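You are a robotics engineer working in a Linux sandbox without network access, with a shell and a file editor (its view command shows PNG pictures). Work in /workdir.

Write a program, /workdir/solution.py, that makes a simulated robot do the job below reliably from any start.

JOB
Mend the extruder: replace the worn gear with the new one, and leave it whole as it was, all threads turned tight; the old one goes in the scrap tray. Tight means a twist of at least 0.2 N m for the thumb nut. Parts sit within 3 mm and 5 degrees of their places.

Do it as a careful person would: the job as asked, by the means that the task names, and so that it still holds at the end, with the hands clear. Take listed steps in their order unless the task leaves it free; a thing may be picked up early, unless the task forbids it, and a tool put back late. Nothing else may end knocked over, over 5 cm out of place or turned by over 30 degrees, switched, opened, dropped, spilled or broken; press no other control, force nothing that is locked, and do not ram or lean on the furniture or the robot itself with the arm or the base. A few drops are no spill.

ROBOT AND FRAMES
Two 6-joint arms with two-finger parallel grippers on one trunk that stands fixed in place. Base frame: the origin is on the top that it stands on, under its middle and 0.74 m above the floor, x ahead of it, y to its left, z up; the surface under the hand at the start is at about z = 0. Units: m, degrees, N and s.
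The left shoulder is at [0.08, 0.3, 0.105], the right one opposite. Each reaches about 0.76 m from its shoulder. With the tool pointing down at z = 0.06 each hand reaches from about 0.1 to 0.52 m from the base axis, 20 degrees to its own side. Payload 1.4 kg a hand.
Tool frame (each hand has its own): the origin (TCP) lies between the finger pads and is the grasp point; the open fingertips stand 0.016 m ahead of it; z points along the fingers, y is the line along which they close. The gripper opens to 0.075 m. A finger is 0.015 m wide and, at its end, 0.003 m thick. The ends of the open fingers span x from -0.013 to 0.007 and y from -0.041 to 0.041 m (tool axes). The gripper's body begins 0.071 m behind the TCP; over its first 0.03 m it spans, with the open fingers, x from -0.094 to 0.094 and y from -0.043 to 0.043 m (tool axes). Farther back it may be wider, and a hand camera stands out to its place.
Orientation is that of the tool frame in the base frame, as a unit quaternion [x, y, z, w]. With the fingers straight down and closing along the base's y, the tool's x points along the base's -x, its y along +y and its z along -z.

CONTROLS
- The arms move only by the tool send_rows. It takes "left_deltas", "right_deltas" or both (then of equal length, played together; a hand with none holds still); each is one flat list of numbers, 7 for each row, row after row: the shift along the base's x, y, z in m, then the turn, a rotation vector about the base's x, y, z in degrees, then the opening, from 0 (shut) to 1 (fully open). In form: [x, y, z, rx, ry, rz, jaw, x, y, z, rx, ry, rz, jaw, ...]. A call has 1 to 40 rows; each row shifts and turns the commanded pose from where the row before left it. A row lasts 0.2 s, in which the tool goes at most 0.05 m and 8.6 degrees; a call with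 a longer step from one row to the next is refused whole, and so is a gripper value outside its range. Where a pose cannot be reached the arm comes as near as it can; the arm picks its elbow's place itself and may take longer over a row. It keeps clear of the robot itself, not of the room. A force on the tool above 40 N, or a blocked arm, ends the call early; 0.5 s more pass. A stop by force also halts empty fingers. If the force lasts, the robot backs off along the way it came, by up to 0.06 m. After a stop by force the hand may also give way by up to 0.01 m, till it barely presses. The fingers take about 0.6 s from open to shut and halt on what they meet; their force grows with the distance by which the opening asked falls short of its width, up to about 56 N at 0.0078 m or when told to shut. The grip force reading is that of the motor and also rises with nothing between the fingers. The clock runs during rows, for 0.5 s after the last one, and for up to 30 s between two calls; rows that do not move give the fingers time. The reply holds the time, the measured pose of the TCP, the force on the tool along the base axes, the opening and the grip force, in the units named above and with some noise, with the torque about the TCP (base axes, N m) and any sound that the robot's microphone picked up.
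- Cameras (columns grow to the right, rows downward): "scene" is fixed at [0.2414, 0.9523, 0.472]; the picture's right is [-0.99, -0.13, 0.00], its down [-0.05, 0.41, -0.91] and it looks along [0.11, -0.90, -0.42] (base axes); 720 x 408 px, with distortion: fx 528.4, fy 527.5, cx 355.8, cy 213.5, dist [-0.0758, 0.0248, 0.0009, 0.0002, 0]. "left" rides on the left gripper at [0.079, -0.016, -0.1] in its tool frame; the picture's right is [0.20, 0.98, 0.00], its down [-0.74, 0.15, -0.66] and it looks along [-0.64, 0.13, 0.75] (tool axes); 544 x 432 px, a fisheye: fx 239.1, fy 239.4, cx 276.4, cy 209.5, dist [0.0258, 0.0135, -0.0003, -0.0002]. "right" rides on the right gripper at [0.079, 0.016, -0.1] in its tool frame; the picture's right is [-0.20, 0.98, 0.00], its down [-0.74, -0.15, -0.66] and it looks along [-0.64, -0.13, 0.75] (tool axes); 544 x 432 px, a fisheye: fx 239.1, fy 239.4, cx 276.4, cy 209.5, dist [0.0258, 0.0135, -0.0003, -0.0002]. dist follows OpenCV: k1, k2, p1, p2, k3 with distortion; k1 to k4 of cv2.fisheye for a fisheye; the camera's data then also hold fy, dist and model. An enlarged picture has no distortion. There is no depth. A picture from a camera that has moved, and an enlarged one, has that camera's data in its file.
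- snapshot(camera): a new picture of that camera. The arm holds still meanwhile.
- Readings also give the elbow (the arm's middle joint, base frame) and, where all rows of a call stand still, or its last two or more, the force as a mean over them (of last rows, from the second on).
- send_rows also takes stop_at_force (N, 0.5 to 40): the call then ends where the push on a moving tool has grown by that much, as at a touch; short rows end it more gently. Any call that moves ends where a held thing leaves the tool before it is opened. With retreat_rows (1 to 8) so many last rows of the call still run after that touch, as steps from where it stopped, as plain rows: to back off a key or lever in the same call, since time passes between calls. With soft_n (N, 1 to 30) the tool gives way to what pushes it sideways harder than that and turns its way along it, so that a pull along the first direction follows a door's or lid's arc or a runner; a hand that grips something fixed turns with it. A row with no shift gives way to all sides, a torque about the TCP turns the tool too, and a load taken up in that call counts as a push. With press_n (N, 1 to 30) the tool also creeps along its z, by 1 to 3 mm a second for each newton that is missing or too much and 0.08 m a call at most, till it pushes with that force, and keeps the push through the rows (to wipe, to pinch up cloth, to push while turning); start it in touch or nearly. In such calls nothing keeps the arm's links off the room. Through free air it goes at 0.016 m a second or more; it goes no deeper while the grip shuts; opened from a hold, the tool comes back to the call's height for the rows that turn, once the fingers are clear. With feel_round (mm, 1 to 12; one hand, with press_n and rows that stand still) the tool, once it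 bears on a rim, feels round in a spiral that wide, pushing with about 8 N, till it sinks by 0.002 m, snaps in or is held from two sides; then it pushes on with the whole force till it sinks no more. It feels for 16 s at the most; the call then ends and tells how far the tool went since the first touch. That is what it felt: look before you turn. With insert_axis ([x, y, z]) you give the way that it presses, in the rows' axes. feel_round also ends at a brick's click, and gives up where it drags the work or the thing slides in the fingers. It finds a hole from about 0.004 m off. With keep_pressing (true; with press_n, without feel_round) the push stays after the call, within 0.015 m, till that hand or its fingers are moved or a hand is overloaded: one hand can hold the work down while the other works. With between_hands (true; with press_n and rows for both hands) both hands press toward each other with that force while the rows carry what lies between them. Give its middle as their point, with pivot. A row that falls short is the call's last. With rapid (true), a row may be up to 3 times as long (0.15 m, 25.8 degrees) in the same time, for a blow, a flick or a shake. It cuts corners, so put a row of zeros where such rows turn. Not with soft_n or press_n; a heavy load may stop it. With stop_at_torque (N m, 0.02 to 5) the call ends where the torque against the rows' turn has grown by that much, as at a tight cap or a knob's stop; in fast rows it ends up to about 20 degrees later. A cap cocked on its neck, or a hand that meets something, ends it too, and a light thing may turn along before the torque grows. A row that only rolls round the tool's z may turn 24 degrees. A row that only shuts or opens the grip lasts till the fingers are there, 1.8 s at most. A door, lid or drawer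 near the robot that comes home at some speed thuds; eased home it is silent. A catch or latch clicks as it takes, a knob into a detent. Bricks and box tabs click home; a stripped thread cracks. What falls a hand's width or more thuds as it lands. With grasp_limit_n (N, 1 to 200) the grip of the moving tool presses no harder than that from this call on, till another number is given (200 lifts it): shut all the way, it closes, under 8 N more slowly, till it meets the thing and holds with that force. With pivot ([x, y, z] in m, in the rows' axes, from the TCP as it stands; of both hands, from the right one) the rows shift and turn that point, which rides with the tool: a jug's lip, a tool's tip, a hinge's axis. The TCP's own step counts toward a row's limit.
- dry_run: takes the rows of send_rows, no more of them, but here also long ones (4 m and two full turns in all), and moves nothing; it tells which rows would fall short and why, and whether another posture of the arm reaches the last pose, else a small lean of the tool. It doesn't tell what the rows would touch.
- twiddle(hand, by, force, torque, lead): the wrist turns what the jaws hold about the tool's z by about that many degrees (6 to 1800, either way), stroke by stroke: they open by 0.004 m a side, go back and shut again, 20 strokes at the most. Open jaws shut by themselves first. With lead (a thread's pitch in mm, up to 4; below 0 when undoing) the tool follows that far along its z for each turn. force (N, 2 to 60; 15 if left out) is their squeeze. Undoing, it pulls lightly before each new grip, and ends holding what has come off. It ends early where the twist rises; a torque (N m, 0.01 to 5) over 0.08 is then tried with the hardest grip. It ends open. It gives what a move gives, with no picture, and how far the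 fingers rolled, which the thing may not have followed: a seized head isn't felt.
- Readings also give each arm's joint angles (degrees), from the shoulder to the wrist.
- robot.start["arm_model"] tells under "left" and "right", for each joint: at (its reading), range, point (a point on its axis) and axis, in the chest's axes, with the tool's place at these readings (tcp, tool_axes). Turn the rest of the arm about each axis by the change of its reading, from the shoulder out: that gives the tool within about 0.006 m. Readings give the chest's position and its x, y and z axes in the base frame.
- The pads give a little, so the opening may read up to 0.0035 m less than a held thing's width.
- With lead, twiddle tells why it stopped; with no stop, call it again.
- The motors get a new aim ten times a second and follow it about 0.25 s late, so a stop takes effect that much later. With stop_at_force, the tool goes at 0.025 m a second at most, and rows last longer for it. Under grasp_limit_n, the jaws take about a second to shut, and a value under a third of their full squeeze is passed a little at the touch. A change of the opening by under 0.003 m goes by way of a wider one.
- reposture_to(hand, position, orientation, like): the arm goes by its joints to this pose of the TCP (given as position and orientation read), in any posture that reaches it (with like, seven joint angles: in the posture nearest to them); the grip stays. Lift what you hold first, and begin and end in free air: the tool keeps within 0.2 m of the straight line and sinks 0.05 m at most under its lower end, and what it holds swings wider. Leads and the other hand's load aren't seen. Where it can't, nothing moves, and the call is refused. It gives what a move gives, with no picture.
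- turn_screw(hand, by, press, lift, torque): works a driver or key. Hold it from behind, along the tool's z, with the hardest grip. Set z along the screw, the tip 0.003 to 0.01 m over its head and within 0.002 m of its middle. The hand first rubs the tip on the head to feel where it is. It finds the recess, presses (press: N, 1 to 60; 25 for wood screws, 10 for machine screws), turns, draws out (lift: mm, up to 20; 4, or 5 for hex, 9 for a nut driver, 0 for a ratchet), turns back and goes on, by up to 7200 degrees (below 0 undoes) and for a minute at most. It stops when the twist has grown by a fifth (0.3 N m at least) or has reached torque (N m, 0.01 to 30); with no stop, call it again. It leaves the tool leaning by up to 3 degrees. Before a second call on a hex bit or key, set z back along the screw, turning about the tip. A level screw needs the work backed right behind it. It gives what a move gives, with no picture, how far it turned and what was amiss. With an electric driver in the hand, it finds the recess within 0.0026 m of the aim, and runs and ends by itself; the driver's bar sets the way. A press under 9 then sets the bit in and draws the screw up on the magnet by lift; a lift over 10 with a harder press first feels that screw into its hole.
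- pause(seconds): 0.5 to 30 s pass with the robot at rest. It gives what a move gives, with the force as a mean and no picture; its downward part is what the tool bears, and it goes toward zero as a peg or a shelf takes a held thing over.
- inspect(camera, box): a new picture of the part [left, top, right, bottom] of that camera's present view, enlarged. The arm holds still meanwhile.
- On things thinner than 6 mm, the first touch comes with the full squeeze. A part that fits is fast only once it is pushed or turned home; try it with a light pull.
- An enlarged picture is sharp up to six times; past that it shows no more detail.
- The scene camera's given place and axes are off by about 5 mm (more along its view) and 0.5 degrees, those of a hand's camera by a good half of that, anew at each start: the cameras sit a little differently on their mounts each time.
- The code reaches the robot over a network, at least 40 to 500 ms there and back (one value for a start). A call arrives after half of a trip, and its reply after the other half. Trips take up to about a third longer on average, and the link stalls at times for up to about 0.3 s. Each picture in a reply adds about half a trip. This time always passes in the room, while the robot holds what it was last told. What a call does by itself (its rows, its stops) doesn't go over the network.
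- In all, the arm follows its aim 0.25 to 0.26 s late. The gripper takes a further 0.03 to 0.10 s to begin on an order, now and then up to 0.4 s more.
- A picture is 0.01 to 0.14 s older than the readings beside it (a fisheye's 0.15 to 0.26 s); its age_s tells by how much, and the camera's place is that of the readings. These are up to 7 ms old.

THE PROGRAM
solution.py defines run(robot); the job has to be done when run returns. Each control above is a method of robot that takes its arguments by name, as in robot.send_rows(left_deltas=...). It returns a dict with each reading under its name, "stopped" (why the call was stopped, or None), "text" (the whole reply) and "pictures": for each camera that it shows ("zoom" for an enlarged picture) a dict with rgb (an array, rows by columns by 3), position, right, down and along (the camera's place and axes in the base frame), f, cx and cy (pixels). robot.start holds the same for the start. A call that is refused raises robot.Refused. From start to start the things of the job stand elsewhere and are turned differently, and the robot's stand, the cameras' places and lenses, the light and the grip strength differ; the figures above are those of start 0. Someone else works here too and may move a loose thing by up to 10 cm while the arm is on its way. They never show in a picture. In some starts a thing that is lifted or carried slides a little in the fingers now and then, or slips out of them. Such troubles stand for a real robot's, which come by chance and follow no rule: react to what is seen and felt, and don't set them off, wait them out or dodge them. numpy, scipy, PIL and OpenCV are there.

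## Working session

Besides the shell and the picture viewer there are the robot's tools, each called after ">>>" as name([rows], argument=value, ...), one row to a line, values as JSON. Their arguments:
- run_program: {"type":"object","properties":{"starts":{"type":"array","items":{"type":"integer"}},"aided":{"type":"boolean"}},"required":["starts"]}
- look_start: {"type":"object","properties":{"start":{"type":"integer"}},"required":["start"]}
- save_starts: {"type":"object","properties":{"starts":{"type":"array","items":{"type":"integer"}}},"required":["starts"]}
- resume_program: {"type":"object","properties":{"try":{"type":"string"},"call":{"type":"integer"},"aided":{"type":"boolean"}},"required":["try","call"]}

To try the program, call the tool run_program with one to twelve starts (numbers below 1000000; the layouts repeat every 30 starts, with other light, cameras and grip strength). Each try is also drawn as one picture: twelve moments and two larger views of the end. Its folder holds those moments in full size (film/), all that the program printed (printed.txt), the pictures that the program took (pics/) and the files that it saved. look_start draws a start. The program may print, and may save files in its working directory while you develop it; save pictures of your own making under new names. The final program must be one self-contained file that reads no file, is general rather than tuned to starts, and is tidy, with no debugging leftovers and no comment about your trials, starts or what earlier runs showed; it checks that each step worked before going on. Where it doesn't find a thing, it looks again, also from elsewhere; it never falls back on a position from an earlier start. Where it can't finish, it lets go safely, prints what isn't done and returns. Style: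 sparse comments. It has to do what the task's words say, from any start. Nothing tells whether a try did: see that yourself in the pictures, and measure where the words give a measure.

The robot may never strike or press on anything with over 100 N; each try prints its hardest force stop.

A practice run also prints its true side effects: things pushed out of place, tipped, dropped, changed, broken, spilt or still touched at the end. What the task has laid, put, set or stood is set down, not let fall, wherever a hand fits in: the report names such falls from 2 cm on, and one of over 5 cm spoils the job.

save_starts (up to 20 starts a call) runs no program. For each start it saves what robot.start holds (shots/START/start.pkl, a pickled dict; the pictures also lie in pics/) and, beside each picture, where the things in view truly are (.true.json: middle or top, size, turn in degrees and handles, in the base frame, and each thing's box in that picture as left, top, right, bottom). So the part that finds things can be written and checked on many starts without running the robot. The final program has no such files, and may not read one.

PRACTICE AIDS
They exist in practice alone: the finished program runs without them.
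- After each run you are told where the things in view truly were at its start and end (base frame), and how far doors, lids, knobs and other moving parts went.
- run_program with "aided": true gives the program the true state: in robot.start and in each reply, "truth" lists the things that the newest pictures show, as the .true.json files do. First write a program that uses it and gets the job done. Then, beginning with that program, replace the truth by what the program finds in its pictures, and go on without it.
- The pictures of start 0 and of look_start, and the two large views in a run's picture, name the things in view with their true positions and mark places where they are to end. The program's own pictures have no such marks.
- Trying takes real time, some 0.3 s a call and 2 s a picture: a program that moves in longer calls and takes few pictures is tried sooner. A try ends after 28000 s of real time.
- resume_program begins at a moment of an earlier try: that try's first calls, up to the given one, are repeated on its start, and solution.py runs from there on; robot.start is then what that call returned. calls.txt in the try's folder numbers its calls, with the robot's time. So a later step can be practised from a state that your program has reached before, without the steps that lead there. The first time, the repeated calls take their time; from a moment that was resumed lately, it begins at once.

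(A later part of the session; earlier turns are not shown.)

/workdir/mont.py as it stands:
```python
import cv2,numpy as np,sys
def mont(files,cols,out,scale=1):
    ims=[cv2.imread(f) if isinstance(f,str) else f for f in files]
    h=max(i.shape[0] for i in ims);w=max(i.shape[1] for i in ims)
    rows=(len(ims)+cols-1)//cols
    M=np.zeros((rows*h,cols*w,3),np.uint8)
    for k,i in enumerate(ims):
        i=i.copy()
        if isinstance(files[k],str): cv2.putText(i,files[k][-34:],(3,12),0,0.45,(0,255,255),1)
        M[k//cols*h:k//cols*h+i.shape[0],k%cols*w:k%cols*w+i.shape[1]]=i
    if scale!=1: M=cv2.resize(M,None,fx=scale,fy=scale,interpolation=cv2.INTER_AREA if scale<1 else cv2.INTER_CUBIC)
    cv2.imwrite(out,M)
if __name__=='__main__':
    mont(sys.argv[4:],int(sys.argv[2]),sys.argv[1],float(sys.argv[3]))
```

```bash
cd /workdir && sed -n 150,202p runs/022_start9/dev.txt | cut -c1-150 | uniq -c -f1 | cut -c5-; echo; sed -n 462,490p runs/022_start1/dev.txt | cut -c1-150
```

```text
  1 [197] examine new gear 0.87 143 tone 0.87 tilt 0 [439.7, -85.3, 11.6]
  1 [197] measure [2.42 -1.01 1.77 -0.55 -0.38 0.00]
  1 [197]   truth new gear est-true [-3.3  4.7  0.6] tilt 0.1 0
  1 [198] steer [-0.63 0.33 -0.68 0.23 0.24 -0.23] [0.5 0.3 1.1]
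  1 [200] gripped 0.0234 [-1.01 -0.02 -0.95 0.10 0.19 -0.10] [ 0.3 -0.1  0.2]
  1 [202] held new gear 0.90 93 [-0.07 0.65 0.35 -0.24 0.27 0.00]
  1 [202] way 2 29 0.012 of 0.011
  1 [205] DROP new gear [ 0.414 -0.199  0.1  ]
  1 [205] stopped: test drop of the new gear
  1 [205] TROUBLE the arm was stopped (test drop of the new gear)
  1 [208] sighting new gear [0.384, -0.252, 0.0] 0.37
  1 [209] examine new gear 0.56 68 tone 0.68 tilt 86 [386.3, -253.6, 8.3] 0.31/52/2 0.53/65/86
  1 [209] sighting new gear [0.44, -0.256, 0.037] 0.12
  1 [210] examine new gear 0.77 20 tone 0.43 tilt 79 [445.7, -248.2, 41.3] 0.24/7/2 0.77/20/79
  1 [210] sighting new gear [0.468, -0.224, 0.037] 0.12
  1 [211] examine new gear 0.69 50 tone 0.31 tilt 90 [458.9, -229.4, 46.0] 0.42/28/1 0.66/48/90
  1 [211]   truth new gear est-true [71.9 29.6 34. ] tilt 89.6 90
  2 [211] plan new gear tilt 90>0 False
  1 [212] plan new gear tilt 90>12 False
  1 [212] plan new gear tilt 90>28 False
  1 [212] plan new gear tilt 90>50 False
  1 [212] plan new gear tilt 90>90 False
  1 [212] plan new gear tilt 90>12 False
  1 [212] plan new gear tilt 90>28 False
  1 [212] plan new gear tilt 90>50 False
  1 [212] plan new gear tilt 90>90 False
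  1 [212] TROUBLE there is no room to get at the new gear
  1 [214] sighting new gear [0.384, -0.252, 0.0] 0.35
  1 [215] examine new gear 0.58 71 tone 0.67 tilt 94 [386.3, -253.8, 8.2] 0.29/49/3 0.58/71/94
  1 [215] sighting new gear [0.44, -0.256, 0.037] 0.13
  1 [216] examine new gear 0.68 23 tone 0.32 tilt 129 [446.9, -243.3, 42.2] 0.33/7/1 0.68/23/129
  1 [216] sighting new gear [0.488, -0.24, 0.0] 0.11
  1 [217] examine new gear 0.92 24 tone 0.38 tilt 87 [478.9, -245.9, 10.0] 0.47/9/2 0.92/22/87
  1 [218] sighting new gear [0.384, -0.252, 0.0] 0.24
  1 [219] examine new gear 0.84 138 tone 0.69 tilt 90 [383.8, -254.7, 13.1] 0.33/55/7 0.84/138/90
  1 [219] way 0 8 0.009 of 0.009
  1 [221] examine new gear 0.88 107 tone 0.66 tilt 90 [384.8, -255.3, 12.0] 0.28/47/1 0.88/107/90 0.88/107/90
  1 [221]   truth new gear est-true [-2.2  3.7 -0. ] tilt 89.6 90
  1 [222] examine first thumb nut 0.90 145 tone 0.98 tilt 0 [364.6, -287.1, 7.9]
  1 [222] measure [1.88 -0.71 -0.93 0.48 0.21 -0.00]
  1 [222]   truth first thumb nut est-true [-1.4  3.9 -0.1] tilt 0.4 0
  2 [222] plan new gear tilt 90>0 False
  1 [223] plan new gear tilt 90>12 False
  1 [223] plan new gear tilt 90>28 lean 33>34 w 0.025 [11. -3.  8.] 0.8 1.99
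  1 [224] way 2 18 0.013 of 0.012
  1 [226] examine new gear 0.89 128 tone 0.73 tilt 90 [386.2, -254.2, 11.5]
  1 [226] measure [1.44 1.12 -0.45 -0.30 -0.05 0.27]
  1 [226]   truth new gear est-true [-0.8  4.8 -0.5] tilt 89.9 90
  1 [227] steer [-1.00 -0.42 0.97 0.21 0.18 0.00] [-0.2 -0.4  1.6]
  1 [229] gripped 0.023 [-0.84 -1.40 0.03 -0.22 -0.18 -0.09] [0.8 0.1 0. ]
  1 [230] stopped: stopped in row 9 (right hand): the held thing left the tool; the commanded pose is now the measured one

[500] steer [-0.30 -0.28 0.48 0.08 -0.00 0.41] [ 1.  -0.8  1.1]
[502] gripped 0.0256 [-0.78 -0.65 0.74 -0.02 0.01 0.41] [-1.1  2.7 -0.2]
[504] held second thumb nut 0.91 90 [0.97 -0.91 0.78 0.13 -0.00 0.00]
[504] way 2 25 0.012 of 0.011
[507] DROP second thumb nut [0.388 0.16  0.134]
[507] stopped: test drop of the second thumb nut
[507] TROUBLE the arm was stopped (test drop of the second thumb nut)
[509] sighting second thumb nut [0.421, 0.146, 0.0] 0.27
[510] examine second thumb nut 0.41 39 tone 0.97 tilt 83 [411.7, 147.1, 17.5] 0.15/24/2 0.36/40/78
[510] sighting second thumb nut [0.512, 0.216, 0.0] 0.24
[511] examine second thumb nut 0.46 53 tone 0.45 tilt 133 [507.2, 207.4, 34.9] 0.22/28/2 0.46/53/133
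[511] sighting second thumb nut [0.406, 0.128, 0.0] 0.22
[512] examine second thumb nut 0.70 58 tone 0.98 tilt 80 [392.1, 131.6, 3.4] 0.13/21/2 0.43/45/77
[512]   truth second thumb nut est-true [ 36.1   0.6 -75.6] tilt 80.2 0
[512] strokes 0 18
[512] plan second thumb nut tilt 80>0 False
[512] plan second thumb nut tilt 80>0 False
[513] FORCED shove second thumb nut
[513] TROUBLE there is no room to get at the second thumb nut
[515] sighting second thumb nut [0.516, 0.212, 0.0] 0.23
[516] examine second thumb nut 0.43 55 tone 0.39 tilt 129 [506.3, 201.0, 40.5] 0.26/26/1 0.38/49/130
[516] sighting second thumb nut [0.542, 0.205, 0.0] 0.22
[517] examine second thumb nut 0.52 50 tone 0.35 tilt 143 [529.4, 214.2, 13.2] 0.23/24/1 0.35/42/146
[517] sighting second thumb nut [0.424, 0.146, 0.0] 0.22
[518] examine second thumb nut 0.44 44 tone 0.93 tilt 107 [411.3, 149.0, 19.7] 0.15/23/2 0.44/44/107
[519] sighting second thumb nut [0.336, 0.098, 0.0] 0.27
[520] examine second thumb nut 0.41 46 tone 0.72 tilt 50 [336.8, 101.9, 22.8] 0.18/28/2 0.34/39/52
[520] sighting second thumb nut [0.38, 0.131, 0.071] 0.26
[521] examine second thumb nut 0.91 135 tone 0.99 tilt 0 [370.6, 135.5, 78.6] 0.90/133/0 0.91/135/0
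```

```bash
cd /workdir && grep -n "DROP\|STATE\|TROUBLE" runs/022_start16/dev.txt | cut -c1-140; awk 'NR>=236 && NR<=290' runs/022_start16/dev.txt | cut -c1-140 | uniq -f1
```

```text
26:[22] STATE 0
57:[77] STATE 1
89:[133] STATE 2
108:[155] STATE 3
132:[179] STATE 4
165:[210] STATE 5
175:[221] DROP cover [ 0.416 -0.331  0.111]
177:[221] TROUBLE the arm was stopped (test drop of the cover)
195:[239] DROP cover [ 0.42  -0.279  0.11 ]
197:[239] TROUBLE the arm was stopped (test drop of the cover)
408:[389] TROUBLE the first thumb nut is nowhere to be seen
520:[477] STATE 6
532:[478] TROUBLE there is no room to get at the first thumb nut
548:[495] DROP first thumb nut [ 0.387 -0.311  0.113]
550:[495] TROUBLE the arm was stopped (test drop of the first thumb nut)
597:[559] STATE 7
608:[570] DROP second thumb nut [ 0.371 -0.198  0.112]
610:[570] TROUBLE the arm was stopped (test drop of the second thumb nut)
[268] examine first thumb nut 0.50 51 tone 0.99 tilt 118 [377.7, -218.5, 7.8] 0.14/18/3 0.38/47/118
[269] sighting first thumb nut [0.377, -0.316, 0.0] 0.72
[270] examine first thumb nut 0.47 49 tone 0.90 tilt 5 [375.0, -313.5, 8.0] 0.43/42/3 0.43/41/7
[270] sighting first thumb nut [0.391, -0.301, 0.0] 0.65
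[271] examine first thumb nut 0.53 44 tone 0.75 tilt 88 [396.8, -303.7, 18.3] 0.32/29/1 0.50/42/85
[271] sighting first thumb nut [0.278, -0.202, 0.0] 0.28
[272] examine first thumb nut 0.91 133 tone 0.97 tilt 0 [281.4, -214.8, 9.2] 0.91/130/0 0.91/133/0
[272] way 0 27 0.057 of 0.020
[274] sighting first thumb nut [0.399, -0.298, 0.0] 0.60
[275] examine first thumb nut 0.33 37 tone 0.96 tilt 75 [403.2, -297.1, 23.1] 0.19/24/2 0.33/32/71
[275] sighting first thumb nut [0.413, -0.312, 0.0] 0.49
[276] examine first thumb nut 0.41 37 tone 0.90 tilt 75 [421.3, -320.1, 8.8] 0.18/19/2 0.37/33/75
[276] sighting first thumb nut [0.428, -0.323, 0.0] 0.42
[277] examine first thumb nut 0.48 42 tone 0.69 tilt 105 [430.1, -332.9, 7.9] 0.18/15/2 0.46/45/99
[278] sighting first thumb nut [0.377, -0.316, 0.0] 0.72
[279] examine first thumb nut 0.47 45 tone 0.93 tilt 5 [375.4, -315.0, 7.6] 0.47/45/5 0.45/41/7
[279] sighting first thumb nut [0.391, -0.305, 0.0] 0.63
[280] examine first thumb nut 0.51 42 tone 0.77 tilt 87 [396.2, -302.8, 19.1] 0.31/15/2 0.51/42/87
[280] sighting first thumb nut [0.274, -0.202, 0.0] 0.32
[281] examine first thumb nut 0.90 131 tone 0.98 tilt 0 [280.9, -214.6, 9.8] 0.38/57/2 0.90/131/0
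[281] way 0 17 0.055 of 0.020
[283] sighting first thumb nut [0.472, -0.257, 0.004] 0.29
[284] examine first thumb nut 0.41 49 tone 0.69 tilt 86 [467.0, -258.7, 14.2] 0.28/43/1 0.41/49/86
[284] sighting first thumb nut [0.45, -0.338, 0.0] 0.29
[285] examine first thumb nut 0.42 54 tone 0.39 tilt 88 [455.5, -340.5, 13.5] 0.12/15/1 0.25/32/87
[285] sighting first thumb nut [0.461, -0.353, 0.0] 0.16
[286] examine first thumb nut 0.41 53 tone 0.41 tilt 88 [457.4, -342.8, 6.7] 0.09/14/2 0.24/31/87
[287] sighting first thumb nut [0.377, -0.316, 0.0] 0.74
[288] examine first thumb nut 0.55 62 tone 1.00 tilt 140 [375.2, -310.8, 7.1] 0.47/48/5 0.48/60/138
[288] sighting first thumb nut [0.391, -0.305, 0.0] 0.63
[289] examine first thumb nut 0.48 41 tone 0.67 tilt 86 [399.2, -306.2, 20.5] 0.31/15/0 0.44/37/87
[289] sighting first thumb nut [0.274, -0.202, 0.0] 0.29
[290] examine first thumb nut 0.92 134 tone 0.98 tilt 0 [281.1, -214.7, 9.6] 0.36/55/1 0.92/134/0
[290] way 0 21 0.054 of 0.020
[292] sighting first thumb nut [0.384, -0.301, 0.0] 0.55
[293] examine first thumb nut 0.25 22 tone 0.27 tilt 69 [387.3, -310.6, 27.4] 0.30/21/1 0.25/22/69
[293] sighting first thumb nut [0.373, -0.316, 0.0] 0.55
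[294] examine first thumb nut 0.55 41 tone 0.76 tilt 22 [377.9, -317.4, 4.2] 0.44/30/1 0.53/37/22
[294] sighting first thumb nut [0.417, -0.276, 0.0] 0.26
[295] examine first thumb nut 0.46 32 tone 0.98 tilt 59 [421.5, -264.6, 17.8] 0.13/11/0 0.32/24/60
[296] sighting first thumb nut [0.377, -0.316, 0.0] 0.69
[297] examine first thumb nut 0.49 48 tone 0.97 tilt 1 [375.5, -313.5, 8.6] 0.47/46/1 0.41/44/49
[297] sighting first thumb nut [0.391, -0.305, 0.0] 0.57
[298] examine first thumb nut 0.45 41 tone 0.90 tilt 89 [394.7, -300.8, 12.1] 0.30/16/1 0.45/41/89
[298] sighting first thumb nut [0.278, -0.202, 0.0] 0.30
[299] examine first thumb nut 0.90 128 tone 0.97 tilt 0 [281.1, -214.7, 9.5] 0.89/126/0 0.90/128/0
[299] way 0 28 0.083 of 0.020
[301] sighting first thumb nut [0.102, -0.455, 0.0] 0.06
[302] examine first thumb nut 0.28 37 tone 0.97 tilt 86 [98.9, -448.2, 9.8] 0.08/12/1 0.28/37/86
[302] sighting first thumb nut [0.164, -0.514, 0.0] 0.06
[303] examine first thumb nut 0.25 32 tone 0.86 tilt 86 [165.6, -514.7, 14.1] 0.07/12/2 0.19/23/88
[303] sighting first thumb nut [0.149, -0.503, 0.0] 0.06
[304] examine first thumb nut 0.26 34 tone 0.68 tilt 84 [149.4, -497.3, 13.2] 0.10/16/1 0.26/34/84
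[305] sighting first thumb nut [0.377, -0.316, 0.0] 0.72
[306] examine first thumb nut 0.50 50 tone 0.98 tilt 155 [373.5, -312.3, 10.5] 0.44/43/5 0.50/47/156
```

```bash
cd /workdir && awk 'NR>=195 && NR<=232' runs/022_start16/dev.txt | cut -c1-140 | uniq -f1; echo ...; awk 'NR>=404 && NR<=547' runs/022_start16/dev.txt | grep -v "sighting\|examine first thumb nut 0.[0-5]\|learn\|lower\|steer\| look " | cut -c1-140 | uniq -f1; ls runs/022_start16/ | grep "_24[0-9]_\|_25[0-9]_" | tr '\n' ' '
```

```text
[239] DROP cover [ 0.42  -0.279  0.11 ]
[239] stopped: test drop of the cover
[239] TROUBLE the arm was stopped (test drop of the cover)
[242] sighting cover [0.4, -0.34, 0.0] 0.61
[243] examine cover 0.92 251 tone 0.94 tilt 11 [411.1, -345.4, 15.4] 0.49/118/6 0.58/154/9 0.92/251/11
[243] way 0 7 0.025 of 0.020
[245] examine cover 0.92 208 tone 0.97 tilt 169 [409.3, -345.5, 14.7] 0.91/205/11 0.92/207/11 0.91/206/11 0.92/208/169
[245]   truth cover est-true [-5.7 -7.5 -0.3] tilt 168.5 11
[246] examine first thumb nut 0.00 0 tone 0.15 tilt 0 [383.9, -319.5, 8.7]
[246] measure [0.00 0.00 0.00 0.00 0.00 0.00]
[247] sighting first thumb nut [0.435, -0.272, 0.004] 0.23
[248] examine first thumb nut 0.31 40 tone 0.61 tilt 72 [445.2, -270.0, 22.5] 0.15/21/1 0.31/40/72
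[248] sighting first thumb nut [0.369, -0.309, 0.0] 0.19
[249] examine first thumb nut 0.31 22 tone 0.29 tilt 27 [386.5, -308.5, 19.8] 0.17/7/1 0.31/22/27
[249] sighting first thumb nut [0.384, -0.298, 0.0] 0.18
[250] examine first thumb nut 0.44 29 tone 0.27 tilt 109 [393.1, -307.8, 21.4] 0.46/21/1 0.38/27/109
[251] sighting first thumb nut [0.377, -0.316, 0.0] 0.73
[252] examine first thumb nut 0.40 35 tone 0.80 tilt 41 [372.2, -319.8, 17.3] 0.41/40/3 0.40/35/41
[252] sighting first thumb nut [0.391, -0.305, 0.0] 0.65
[253] examine first thumb nut 0.52 51 tone 1.00 tilt 24 [381.0, -308.5, 9.2] 0.34/32/1 0.40/39/31
[253] sighting first thumb nut [0.274, -0.202, 0.0] 0.33
[254] examine first thumb nut 0.88 127 tone 0.98 tilt 0 [281.1, -214.7, 9.5] 0.35/51/2 0.88/127/0
[254] way 0 3 0.036 of 0.020
[256] sighting first thumb nut [0.373, -0.312, 0.0] 0.31
[257] examine first thumb nut 0.45 34 tone 0.36 tilt 104 [383.8, -308.9, 19.6] 0.50/21/1 0.45/34/104
[257] sighting first thumb nut [0.296, -0.217, 0.0] 0.29
[258] examine first thumb nut 0.88 95 tone 0.96 tilt 0 [283.7, -216.5, 7.7] 0.87/94/0 0.88/95/0
[258] sighting first thumb nut [0.384, -0.298, 0.0] 0.25
[259] examine first thumb nut 0.36 30 tone 0.27 tilt 69 [393.4, -307.0, 22.3] 0.47/22/1 0.36/30/69
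[260] sighting first thumb nut [0.377, -0.316, 0.0] 0.72
[261] examine first thumb nut 0.48 47 tone 0.91 tilt 4 [375.7, -314.5, 7.5] 0.48/47/4 0.49/47/154
[261] sighting first thumb nut [0.391, -0.301, 0.0] 0.65
[262] examine first thumb nut 0.47 41 tone 0.76 tilt 87 [395.2, -301.8, 20.3] 0.36/20/1 0.44/36/86
[262] sighting first thumb nut [0.274, -0.202, 0.0] 0.32
[263] examine first thumb nut 0.90 130 tone 0.98 tilt 0 [281.0, -214.7, 9.6] 0.34/51/1 0.90/130/0
[263] way 0 14 0.055 of 0.020
[265] sighting first thumb nut [0.465, -0.257, 0.004] 0.24
[266] examine first thumb nut 0.32 48 tone 0.68 tilt 131 [464.0, -260.8, 2.9] 0.18/27/1 0.27/39/132
...
[389] examine first thumb nut 0.66 33 tone 0.97 tilt 145 [275.4, -207.2, 17.1] 0.40/37/2 0.66/33/145
[389] TROUBLE the first thumb nut is nowhere to be seen
[392] way 0 31 0.032 of 0.020
[395] examine cover 0.91 206 tone 0.97 tilt 12 [410.9, -345.3, 15.5] 0.90/203/11 0.91/206/12 0.91/206/12
[395] way 0 5 0.029 of 0.020
[397] examine cover 0.91 206 tone 0.96 tilt 169 [409.7, -344.2, 14.9] 0.89/202/11 0.90/203/11 0.90/203/11 0.91/206/169
[397]   truth cover est-true [-5.3 -6.2 -0.1] tilt 168.7 11
[398] measure [0.00 0.00 0.00 0.00 0.00 0.00]
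[406] examine first thumb nut 0.90 130 tone 0.98 tilt 0 [281.1, -214.7, 9.5] 0.39/53/1 0.90/130/0
[406] way 0 3 0.035 of 0.020
[409] examine first thumb nut 0.60 15 tone 0.38 tilt 104 [378.9, -315.4, 15.1] 0.49/19/1 0.60/15/104
[410] examine first thumb nut 0.84 91 tone 0.97 tilt 0 [283.7, -216.1, 8.3] 0.84/91/0 0.83/90/0
[415] examine first thumb nut 0.90 131 tone 0.98 tilt 0 [281.0, -214.6, 9.7] 0.44/62/2 0.90/131/0
[415] way 0 14 0.055 of 0.020
[424] examine first thumb nut 0.92 130 tone 0.97 tilt 0 [282.1, -215.6, 8.2] 0.92/131/0 0.91/129/0
[424] way 0 27 0.057 of 0.020
[429] examine first thumb nut 0.86 126 tone 0.98 tilt 0 [284.3, -216.0, 8.0] 0.86/125/0 0.86/126/0
[433] examine first thumb nut 0.94 134 tone 0.98 tilt 0 [281.4, -215.1, 9.0] 0.39/59/2 0.94/134/0
[433] way 0 17 0.054 of 0.020
[442] examine first thumb nut 0.92 132 tone 0.98 tilt 0 [281.2, -214.8, 9.4] 0.46/63/0 0.92/132/0
[442] way 0 20 0.054 of 0.020
[447] examine first thumb nut 0.82 49 tone 0.70 tilt 101 [391.2, -185.7, 17.6] 0.19/26/2 0.45/29/99
[447]   truth first thumb nut est-true [103.2  24.3   9.6] tilt 100.9 0
[447] plan cover tilt 11>0 lean 3>8 w 0.044 [-1.  0. 14.] 2.73 2.05
[448] way 0 11 0.031 of 0.020
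[450] examine cover 0.99 224 tone 0.97 tilt 12 [408.1, -345.0, 16.0]
[450] measure [-1.54 -0.85 1.13 0.23 0.58 -0.10]
[450]   truth cover est-true [-6.9 -7.   1. ] tilt 11.9 11
[453] gripped 0.0434 [-0.05 -0.34 -0.13 0.28 0.14 -0.18] [-1.1 -0.6  0.2]
[455] held cover 1.00 185 [-1.09 -0.21 0.42 0.23 -0.24 0.13]
[455] way 2 16 0.012 of 0.011
[458] held cover 0.99 182 [0.00 -0.04 -0.04 0.10 -0.02 -0.02]
[462] held cover 0.97 179 [0.13 -0.07 -0.19 0.07 -0.13 0.06]
[467] held cover 0.92 170 [-0.25 0.15 0.40 -0.10 0.23 -0.09]
[477] examine cover 0.94 202 tone 0.90 tilt 0 [419.7, -219.4, 66.6]
[477] measure [0.09 0.12 0.58 0.04 0.08 -0.37]
[477]   truth cover est-true [-5.3 -7.4  0.6] tilt 0.1 0
[477] STATE 6
[477] strokes 0 18
[477] plan first thumb nut tilt 101>0 False
[478] plan first thumb nut tilt 101>23 False
[478] plan first thumb nut tilt 101>39 False
[478] plan first thumb nut tilt 101>61 False
[478] plan first thumb nut tilt 101>101 False
[478] plan first thumb nut tilt 101>23 False
[478] plan first thumb nut tilt 101>39 False
[478] plan first thumb nut tilt 101>61 False
[478] plan first thumb nut tilt 101>101 False
[478] TROUBLE there is no room to get at the first thumb nut
[482] examine first thumb nut 0.85 134 tone 0.97 tilt 0 [383.9, -316.8, 7.9] 0.85/133/0 0.85/134/0
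[482] way 2 13 0.016 of 0.015
[484] examine first thumb nut 0.88 140 tone 0.98 tilt 0 [381.5, -317.5, 8.2] 0.87/136/0 0.88/140/0 0.85/134/0
[484]   truth first thumb nut est-true [-6.5 -6.5  0.2] tilt 0.4 0
[484] strokes 0 18
[484] plan first thumb nut tilt 0>0 lean 0>0 w 0.027 [ 0.  0. 11.] 2.84 1.29
[485] way 0 6 0.025 of 0.020
[487] examine first thumb nut 0.87 135 tone 0.99 tilt 0 [380.9, -317.9, 8.8]
[487] measure [-0.60 -0.41 0.64 0.06 -0.09 -0.00]
[487]   truth first thumb nut est-true [-7.1 -6.9  0.8] tilt 0.4 0
[490] gripped 0.026 [1.17 0.73 1.27 -0.04 -0.44 -0.31] [-3.5  0.6 -0.5]
[492] held first thumb nut 0.84 88 [-0.69 1.25 -0.13 0.05 -0.28 0.00]
[492] way 2 27 0.012 of 0.011
f044_243_cover.jpg f045_245_cover.jpg f046_248_nut.jpg f047_249_nut.jpg f048_250_nut.jpg f049_252_nut.jpg f050_253_nut.jpg f051_254_nut.jpg f052_257_nut.jpg f053_258_nut.jpg f054_259_nut.jpg 
```

```bash
cd /workdir && cat src/10_geom.py src/20_shapes.py
```

```text
"""Swap the extruder's worn gear for the new one, guided by a hand camera."""
import itertools
from typing import NamedTuple

import cv2
import numpy as np
from scipy.ndimage import gaussian_filter1d
from scipy.spatial import ConvexHull
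from scipy.spatial.transform import Rotation

UP = np.array([0.0, 0.0, 1.0])
DOWN = np.diag([-1.0, 1.0, -1.0])
HALF_TURN = np.diag([-1.0, -1.0, 1.0, 1.0])
FULL_OPENING = 0.075
PLAY = 0.014
ALL_ROUND = range(0, 360, 15)
ANY_PITCH = sorted([8, *range(-180, 180, 15)], key=abs)


class Failure(Exception):
    """A step that could not be done."""


# ---------------------------------------------------------------- geometry

def unit(v):
    v = np.asarray(v, float)
    return v / (np.linalg.norm(v, axis=-1, keepdims=True) + 1e-12)


def norm(v):
    return float(np.linalg.norm(v))


def rot(vector):
    return cv2.Rodrigues(np.asarray(vector, float))[0]


def rotvec(R):
    return Rotation.from_matrix(R[:3, :3]).as_rotvec()


def about_x(degrees):
    return rot([np.radians(degrees), 0, 0])


def about_y(degrees):
    return rot([0, np.radians(degrees), 0])


def about_z(degrees):
    return rot([0, 0, np.radians(degrees)])


def pose(R=None, p=(0, 0, 0)):
    T = np.eye(4)
    if R is not None:
        T[:3, :3] = R[:3, :3]
    T[:3, 3] = p
    return T


def inv(T):
    return pose(T.T, -T[:3, :3].T @ T[:3, 3])


def apply(T, points):
    return np.asarray(points, float) @ T[:3, :3].T + T[:3, 3]


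def shifted(T, by):
    return pose(T, T[:3, 3] + by)


def above(T, height):
    return shifted(T, height * UP)


def twist(x, centre=np.zeros(3)):
    R = rot(x[3:])
    return pose(R, x[:3] + centre - R @ centre)


def gap(A, B):
    """Shift and turn that lead from pose B to pose A."""
    return np.r_[A[:3, 3] - B[:3, 3], rotvec(A[:3, :3] @ B[:3, :3].T)]


def heading(v):
    return float(np.degrees(np.arctan2(v[1], v[0])))


def tilt(T):
    return float(np.degrees(np.arccos(np.clip(T[2, 2], -1, 1))))


def righted(T, degrees):
    """The orientation of T, turned toward upright by at most so much; from upside down, about its y."""
    axis = unit(np.cross(T[:3, 2], UP) + (tilt(T) > 160) * T[:3, 1])
    return rot(axis * np.radians(min(degrees, tilt(T)))) @ T[:3, :3]


def grasp_pose(point, yaw, pitch):
    """The tool with its pads at the point, facing along yaw and leaning that way by pitch."""
    R = about_z(yaw) @ about_y(-pitch) @ DOWN
    return pose(R, point - (0.009 + 0.0045 * abs(np.sin(np.radians(2 * pitch)))) * R[:, 2])


def corners(lo, hi):
    return np.array(list(itertools.product(*zip(lo, hi))), float)


def grid(xs, ys):
    return np.array(list(itertools.product(xs, ys, [0.0])))


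def spread(mm, degrees):
    """Standard deviations of a pose, in m and rad."""
    return np.r_[np.broadcast_to(mm, 3) * 1e-3, np.radians(np.broadcast_to(degrees, 3))]


def ramp(a, lo, hi):
    return np.clip((a - lo) / (hi - lo), 0, 1)


# ---------------------------------------------------------------- shapes (given in mm)
# outline(eye) gives points, tangents, outward normals and whether they lie on the silhouette;
# span(eye, rays) gives where each ray enters and leaves the shape.

class Box:
    def __init__(self, lo, hi, fillet, tone):
        self.lo, self.hi = np.array(lo) * 1e-3, np.array(hi) * 1e-3
        self.fillet, self.tone = fillet * 1e-3, tone
        lo, hi, axes, rows = self.lo + self.fillet, self.hi - self.fillet, np.eye(3), []
        for k, a, b in itertools.product(range(3), (-1, 1), (-1, 1)):
            u, v = a * axes[(k + 1) % 3], b * axes[(k + 2) % 3]
            n = max(2, round((hi[k] - lo[k]) / 0.0025))
            for s in (2 * np.arange(n) + 1) / n - 1:
                rows.append([(lo + hi) / 2 + (u + v + s * axes[k]) * (hi - lo) / 2, axes[k], u, v])
        self.edges = np.array(rows).transpose(1, 0, 2)

    def outline(self, eye):
        return rounded_edges(*self.edges, self.fillet, eye, sharp=self.fillet == 0)

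    def span(self, eye, rays):
        inset = 0.3 * self.fillet
        a, b = (self.lo + inset - eye) / (rays + 1e-12), (self.hi - inset - eye) / (rays + 1e-12)
        return np.minimum(a, b).max(1), np.maximum(a, b).min(1)


class Cylinder:
    def __init__(self, x, radius, z0, z1, chamfer, tone, ribs=0.0):
        self.centre, self.radius = np.array([x * 1e-3, 0, 0]), (radius + ribs) * 1e-3
        self.z, self.chamfer, self.tone = np.array([z0, z1]) * 1e-3, chamfer * 1e-3, tone
        rows = [[self.centre + 1e-3 * (size * r + height * UP), np.cross(UP, r), face, unit(r + s * UP)]
                for s, z in ((-1, z0), (1, z1)) for r in circle(64 if radius > 8 else 16)
                for size, height, face in ((radius, z - s * chamfer, r), (radius - chamfer, z, s * UP))]
        self.edges = np.array(rows).transpose(1, 0, 2)

    def outline(self, eye):
        pieces = [rounded_edges(*self.edges, 0, eye)]
        d = (eye - self.centre)[:2]
        n = max(2, round((self.z[1] - self.z[0]) / 0.002))
        z = np.linspace(self.z[0] + self.chamfer, self.z[1] - self.chamfer, n + 2)[1:-1, None]
        from_side = norm(d) > self.radius + 0.15 * abs(eye[2] - self.z[1])
        for s in (-1, 1):
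            a = np.arctan2(d[1], d[0]) + s * np.arccos(self.radius / max(norm(d), self.radius))
            out = np.tile([np.cos(a), np.sin(a), 0], (n, 1))
            pieces.append((self.centre + self.radius * out + z * UP, np.tile(UP, (n, 1)), out, np.full(n, from_side)))
        return [np.concatenate(p) for p in zip(*pieces)]

    def span(self, eye, rays):
        inset, c = 0.5 * self.chamfer, (eye - self.centre)[:2]
        a, b = (rays[:, :2] ** 2).sum(1) + 1e-15, rays[:, :2] @ c
        root = np.sqrt(np.maximum(b * b - a * (c @ c - (self.radius - inset) ** 2), 0))
        ends = (self.z + [inset, -inset] - eye[2]) / (rays[:, 2:] + 1e-12)
        return np.maximum((-b - root) / a, ends.min(1)), np.minimum((root - b) / a, ends.max(1))


class Curve:
    """An edge that hides nothing and shows where all of the given faces do."""

    def __init__(self, points, tangents, outward, faces, tone):
        self.points, self.faces, self.tone = np.array(points) * 1e-3, faces, tone
        self.tangents = np.broadcast_to(unit(tangents), self.points.shape)
        self.outward = np.broadcast_to(unit(outward), self.points.shape)

    def outline(self, eye):
        seen = [(unit(eye - self.points) * unit(face)).sum(1) > 0.15 for face in self.faces]
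        return self.points, self.tangents, self.outward, np.all(seen, 0)

    def span(self, eye, rays):
        return np.ones(len(rays)), np.zeros(len(rays))


class Rim(Curve):
    """A rounded edge between a wall and an end face."""

    def __init__(self, points, wall, end, fillet, tone):
        super().__init__(points, np.cross(UP, wall), wall, [end], tone)
        self.fillet = fillet * 1e-3

    def outline(self, eye):
        return rounded_edges(self.points, self.tangents, self.outward, *self.faces, self.fillet, eye)


class Placed:
    """A shape that stands at T within a larger body."""

    def __init__(self, shape, T):
        self.shape, self.pose, self.tone = shape, T, shape.tone

    def outline(self, eye):
        points, tangents, outward, keep = self.shape.outline(apply(inv(self.pose), eye))
        R = self.pose[:3, :3]
        return apply(self.pose, points), tangents @ R.T, outward @ R.T, keep

    def span(self, eye, rays):
        return self.shape.span(apply(inv(self.pose), eye), rays @ self.pose[:3, :3])


class Block:
    """A convex obstacle."""

    def __init__(self, points, margin=0.0):
        self.faces, self.margin = ConvexHull(points).equations, margin

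    def distance(self, points):
        return (points @ self.faces[:, :3].T + self.faces[:, 3]).max(-1) - self.margin


def prism(x, radius, z0, z1):
    return np.vstack([[x, 0, z] + radius * circle(12) for z in (z0, z1)])


def capsule(ends, radius):
    ball = radius * unit([c for c in itertools.product((-1, 0, 1), repeat=3) if any(c)])
    return np.vstack([end + ball for end in ends])


def circle(n):
    a = np.arange(n) * 2 * np.pi / n
    return np.c_[np.cos(a), np.sin(a), np.zeros(n)]


def first_hit(bodies, eye, points):
    """The share of the way from the eye to each point that is free of the bodies, given as (shapes, pose)."""
    free = np.ones(len(points))
    for shapes, T in bodies:
        origin = apply(inv(T), eye)
        rays = apply(inv(T), points) - origin
        for shape in shapes:
            enter, leave = shape.span(origin, rays)
            free = np.where((enter < leave) & (leave > 0), np.minimum(free, enter), free)
    return free


def rounded_edges(points, tangents, u, v, fillet, eye, sharp=False):
    """The outline along edges between faces u and v; sharp ones also show inside the silhouette."""
    out = unit(np.cross(tangents, points - eye))
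    out *= np.sign((out * (u + v)).sum(1))[:, None]
    first, second = ((unit(eye - points) * face).sum(1) for face in (u, v))
    return points + fillet * out, tangents, out, (first * second < 0) | sharp & (np.minimum(first, second) > 0.12)


def hole(x, radius, z, side, tone):
    r = circle(20)
    return Curve([x, 0, z] + radius * r, np.cross(UP, r), -r, [side * UP], tone)


def creases(radius, bore, z, funnel, chamfer=0.8):
    """The rings on the end of a chamfered cylinder with a countersunk bore."""
    up, rim, hub = np.sign(z) * UP, circle(48), circle(20)
    rings = ((rim, radius, chamfer, [rim, rim + up]), (rim, radius - chamfer, 0, [up, 2 * rim + up]),
             (hub, bore + funnel, 0, [up]), (hub, bore, funnel, [up, up - 2 * hub]))
    return [Curve(z * UP + size * r - depth * up, np.cross(UP, r), r, faces, 'crease')
            for r, size, depth, faces in rings]


def tub(x, y, height, corner, wall, foot, tone):
    ring = np.hypot(x, y) * circle(160)
    centres = np.clip(ring, (corner - x, corner - y, 0), (x - corner, y - corner, 0))
    out = unit(ring - centres)
    top = centres + (corner - wall / 2) * out + (height - wall / 2) * UP
    rims = [Rim(centres + (corner - foot) * out + foot * UP, out, -UP, foot, tone),
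            Rim(top, out, UP, wall / 2, tone), Rim(top, -out, UP, wall / 2, 'crease')]
    return rims + [Placed(Box((a - 2, 4 - b, 2), (a - 1, b - 4, height - 1), 0, None), pose(about_z(yaw + half)))
                   for a, b, yaw in ((x, y, 0), (y, x, 90)) for half in (0, 180)]


def fingers(width):
    lines = []
    for s in (-1, 1):
        for a, b, out, n in (((7.2, 2.6, 14), (7.2, 7.56, -13.1), (0, s, 0), 24),
                             ((7.2, 7.56, -13.1), (7.6, 10.8, -22), (0, s, 0), 8),
                             ((5.5, 0.5, 16), (5.5, 1.7, 16), (1, 0, 1), 8)):
            points = (np.linspace(a, b, n) + [0, width * 500, 0]) * [1, s, 1]
            lines.append(Curve(points, points[-1] - points[0], out, [(1, 0, 0)], 'black'))
    return lines


def finger_hulls(width):
    """Each finger as two convex pieces, in the tool frame."""
    tip = [(7, 0, 16), (7, 2.5, 16), (-8, 0, 16), (-8, 2.5, 16)]
    middle = [(7, 0, -13), (7, 7.6, -13), (-42, 0, -13), (-42, 7.6, -13)]
    root = [(11, 0, -60), (11, 28, -60), (-94, 0, -52), (-94, 20, -52)]
    return [(np.array(piece) * 1e-3 + [0, width / 2, 0]) * [1, s, 1]
            for s in (-1, 1) for piece in (tip + middle, middle + root)]
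```

```bash
cd /workdir && ls runs/022_start9 | grep "_209_\|_211_\|_215_\|_219_"; python3 mont.py v/a.jpg 4 0.6 runs/022_start9/f*_209_* runs/022_start9/f*_211_* runs/022_start9/f*_219_* runs/022_start1/f*_512_* runs/022_start16/f*_447_* runs/022_start16/f*_245_* runs/022_start1/f*_521_*; cat off.py
```

```text
f035_209_gear.jpg
f037_211_gear.jpg
f038_215_gear.jpg
f041_219_gear.jpg
import os
os.environ['OMP_NUM_THREADS']=os.environ['OPENBLAS_NUM_THREADS']='1'
import glob,pickle,json,time,sys
for f in sorted(glob.glob('/workdir/src/*.py'))+['/workdir/dev_head.py']: exec(compile(open(f).read(),f,'exec'))
from mont import mont
np.set_printoptions(precision=2,suppress=True,linewidth=170)
def load(d):
    log=pickle.load(open(d+'/log.pkl','rb'));files=[f for f in sorted(glob.glob(d+'/pics/*.png'),key=lambda f:int(f.split('/')[-1].split('_')[0])) if '/000_' not in f]
    n=sum(1 for _,_,o in log[1:] if o.get('pictures'));files=files[-n:]
    out={};last=log[0][2];k=0
    for i,(name,kw,o) in enumerate(log):
        if i==0: continue
        if 'left_position' in o: last=o
        if o.get('pictures'):
            p=dict(list(o['pictures'].values())[0]);p['file']=files[k];p['camera']=kw['camera'];p['last']=last;p['call']=i
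            out[int(files[k].split('/')[-1].split('_')[0])]=p;k+=1
    return log,out
def pic(p):
    return Picture({**p,'rgb':cv2.imread(p['file'])[...,::-1].copy()})
def mask(picture,tool,width):
    margin = 2 + 0.0007 * picture.scale(tool[:3, 3])
    for hull in finger_hulls(width): picture.hidden |= picture.silhouette(apply(tool, hull), margin)
def overlay(fit,gamma=1,k=1):
    seen,good=fit.debug;i=0;ims=[]
    for p,P,n,found,sc,w in seen:
        im=(255*np.clip(p.rgb[...,::-1]/255,0,1)**gamma).astype(np.uint8).copy()
        im=cv2.resize(im,None,fx=k,fy=k,interpolation=cv2.INTER_CUBIC)
        for u in p.pixels(apply(fit.pose,P)):
            cv2.circle(im,tuple(int(x) for x in np.round(((u+.5)*k-.5)*16)),14,(0,255,0) if good[i] else (0,0,255),-1,cv2.LINE_AA,4);i+=1
        cv2.putText(im,f'{fit.quality:.2f} {fit.count}',(5,35),0,.6,(255,255,255),1);ims.append(im)
    return ims
def sheet(name,ims,cols=3,s=1):
    h=max(i.shape[0] for i in ims);w=max(i.shape[1] for i in ims);rows=-(-len(ims)//cols)
    o=np.zeros((rows*h,cols*w,3),np.uint8)
    for k,i in enumerate(ims):
        if i.ndim==2: i=np.dstack([i]*3)
        o[k//cols*h:k//cols*h+i.shape[0],k%cols*w:k%cols*w+i.shape[1]]=i
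    cv2.imwrite('/workdir/v/'+name,cv2.resize(o,None,fx=s,fy=s,interpolation=cv2.INTER_AREA),[1,90])
def bundle(items,model,par,free,widths=(6,4,3,3,3),w0=1.):
    """items: [picture, T, sigma]"""
    import builtins
    par=dict(par)
    for width in widths:
        H=np.eye(len(free))*w0;b=np.zeros(len(free));rs=[]
        for it in items:
            p,T,sig=it[:3];ex=it[3:]
            S=model(par,*ex)
            P,uv,n,tones=visible_outline(p,S,T,());q,sc=nearest_edges(p,uv,n,tones,width)
            res=lambda T,P:((p.pixels(apply(T,P))-q)*n).sum(1)
            r=res(T,P);eye=apply(inv(T),p.pose[:3,3])
            allp=lambda S:np.concatenate([s.outline(eye)[0] for s in S if s.tone])
            A0=allp(S);idx=np.linalg.norm(P[:,None]-A0[None],axis=2).argmin(1)
            B=[]
            for k in free:
                for d in(.003,-.003):
                    A1=allp(model({**par,k:par[k]+d},*ex))
                    if len(A1)==len(A0): break
                B.append((res(T,A1[idx])-r)/d if len(A1)==len(A0) else r*0)
            B=np.stack(B,1);A=np.stack([(res(T@twist(e*1e-5),P)-r)/1e-5 for e in np.eye(6)],1)
            w=np.sqrt(sc/(1+(r/(width*.35))**2)**2)*(np.abs(B).max(1)<80)
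            A=np.vstack([A*w[:,None],np.diag(1/sig)]);B=np.vstack([B*w[:,None],np.zeros((6,len(free)))]);wr=np.r_[w*r,np.zeros(6)]
            G=np.linalg.lstsq(A,np.c_[B,wr],rcond=None)[0];Bp=B-A@G[:,:-1]
            H+=Bp.T@Bp;b+=Bp.T@wr;rs.append(r[sc>.3]);it.append(G)
        d=-np.linalg.solve(H,b)
        for it in items:
            G=it.pop();it[1]=it[1]@twist(-G@np.r_[d,1])
        for k,x in zip(free,d): par[k]+=x
    print(np.median(np.abs(np.concatenate(rs))),{k:round(float(par[k]),2) for k in free})
    return par
def show(p,S,T,gamma=1,k=1):
    f=Fit(p,S,T,spread(.0001,.0001),3);return overlay(f,gamma,k)[0]
class Rb:
    def __init__(s,n):
        s.start=pickle.load(open(f'/workdir/shots/{n}/start.pkl','rb'));s.T={};s.zooms=0
        for f in glob.glob(f'/workdir/shots/{n%30}/pics/*.true.json')+glob.glob(f'/workdir/shots/{n}/pics/*.true.json'):
            d=json.load(open(f))
            for t in (d if isinstance(d,list) else d.get('things',[])):
                c=t.get('centre',t.get('middle'))
                if c: s.T[t['name']]=pose(about_z(t.get('yaw',t.get('turn'))),c[:2]+[0])
    def snapshot(s,camera): return {'pictures':{camera:s.start['pictures'][camera]}}
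    def inspect(s,camera,box):
        d=s.start['pictures'][camera];p=Picture(d);W,H=(720,411) if camera=='scene' else (544,544);s.zooms+=1
        r=p.rays([(x,y) for x in np.linspace(box[0],box[2],3) for y in np.linspace(box[1],box[3],3)])@p.pose[:3,:3];xy=np.clip(r[:,:2]/np.maximum(r[:,2:],.1),-3,3)
        lo,hi=xy.min(0),xy.max(0);f=min(W/(hi-lo)[0],H/(hi-lo)[1]);c=np.array([W,H])/2-f*(lo+hi)/2
        u,v=np.meshgrid(np.arange(W),np.arange(H));uv=p.pixels(apply(p.pose,np.dstack([(u-c[0])/f,(v-c[1])/f,np.ones(u.shape)])))
        rgb=cv2.remap(np.asarray(d['rgb']),uv.astype(np.float32),None,cv2.INTER_CUBIC)
        return {'pictures':{'zoom':dict(rgb=rgb,f=f,cx=c[0],cy=c[1],**{k:d[k] for k in('position','right','down','along')})}}
SHOTS=sorted(int(d.split('/')[-1]) for d in glob.glob('/workdir/shots/*'))
def job_at(d,k):
    n=int(d.split('start')[-1]);job=Repair(Rb(n if n in SHOTS else n%30));dev_restore(job,eval(open(f'{d}/state_{k}.txt').read()) if not isinstance(k,dict) else k);return job
def eye_of(job,p):
    """the stored picture p as the program saw it"""
    for a in job.arms: a.note(p['last'])
    data={**p,'rgb':cv2.imread(p['file'])[...,::-1].copy()}
    r=job.arm.robot;r.snapshot=lambda camera:{'pictures':{camera:data}};r.inspect=lambda camera,box:{'pictures':{'zoom':data}}
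    return job.overview if p['camera']=='scene' else job.arms[p['camera']=='right'].picture
def rays(self, pixels):
    K = np.array([[self.focal[0], 0, self.centre[0]], [0, self.focal[1], self.centre[1]], [0, 0, 1]])
    undistort = cv2.fisheye.undistortPoints if self.model == 'fisheye' else cv2.undistortPoints
    xy = undistort(np.array(pixels, float).reshape(-1, 1, 2), K, self.dist).reshape(-1, 2)
    return unit(np.c_[xy, np.ones(len(xy))] @ self.pose[:3, :3].T)

Picture.rays=rays
```

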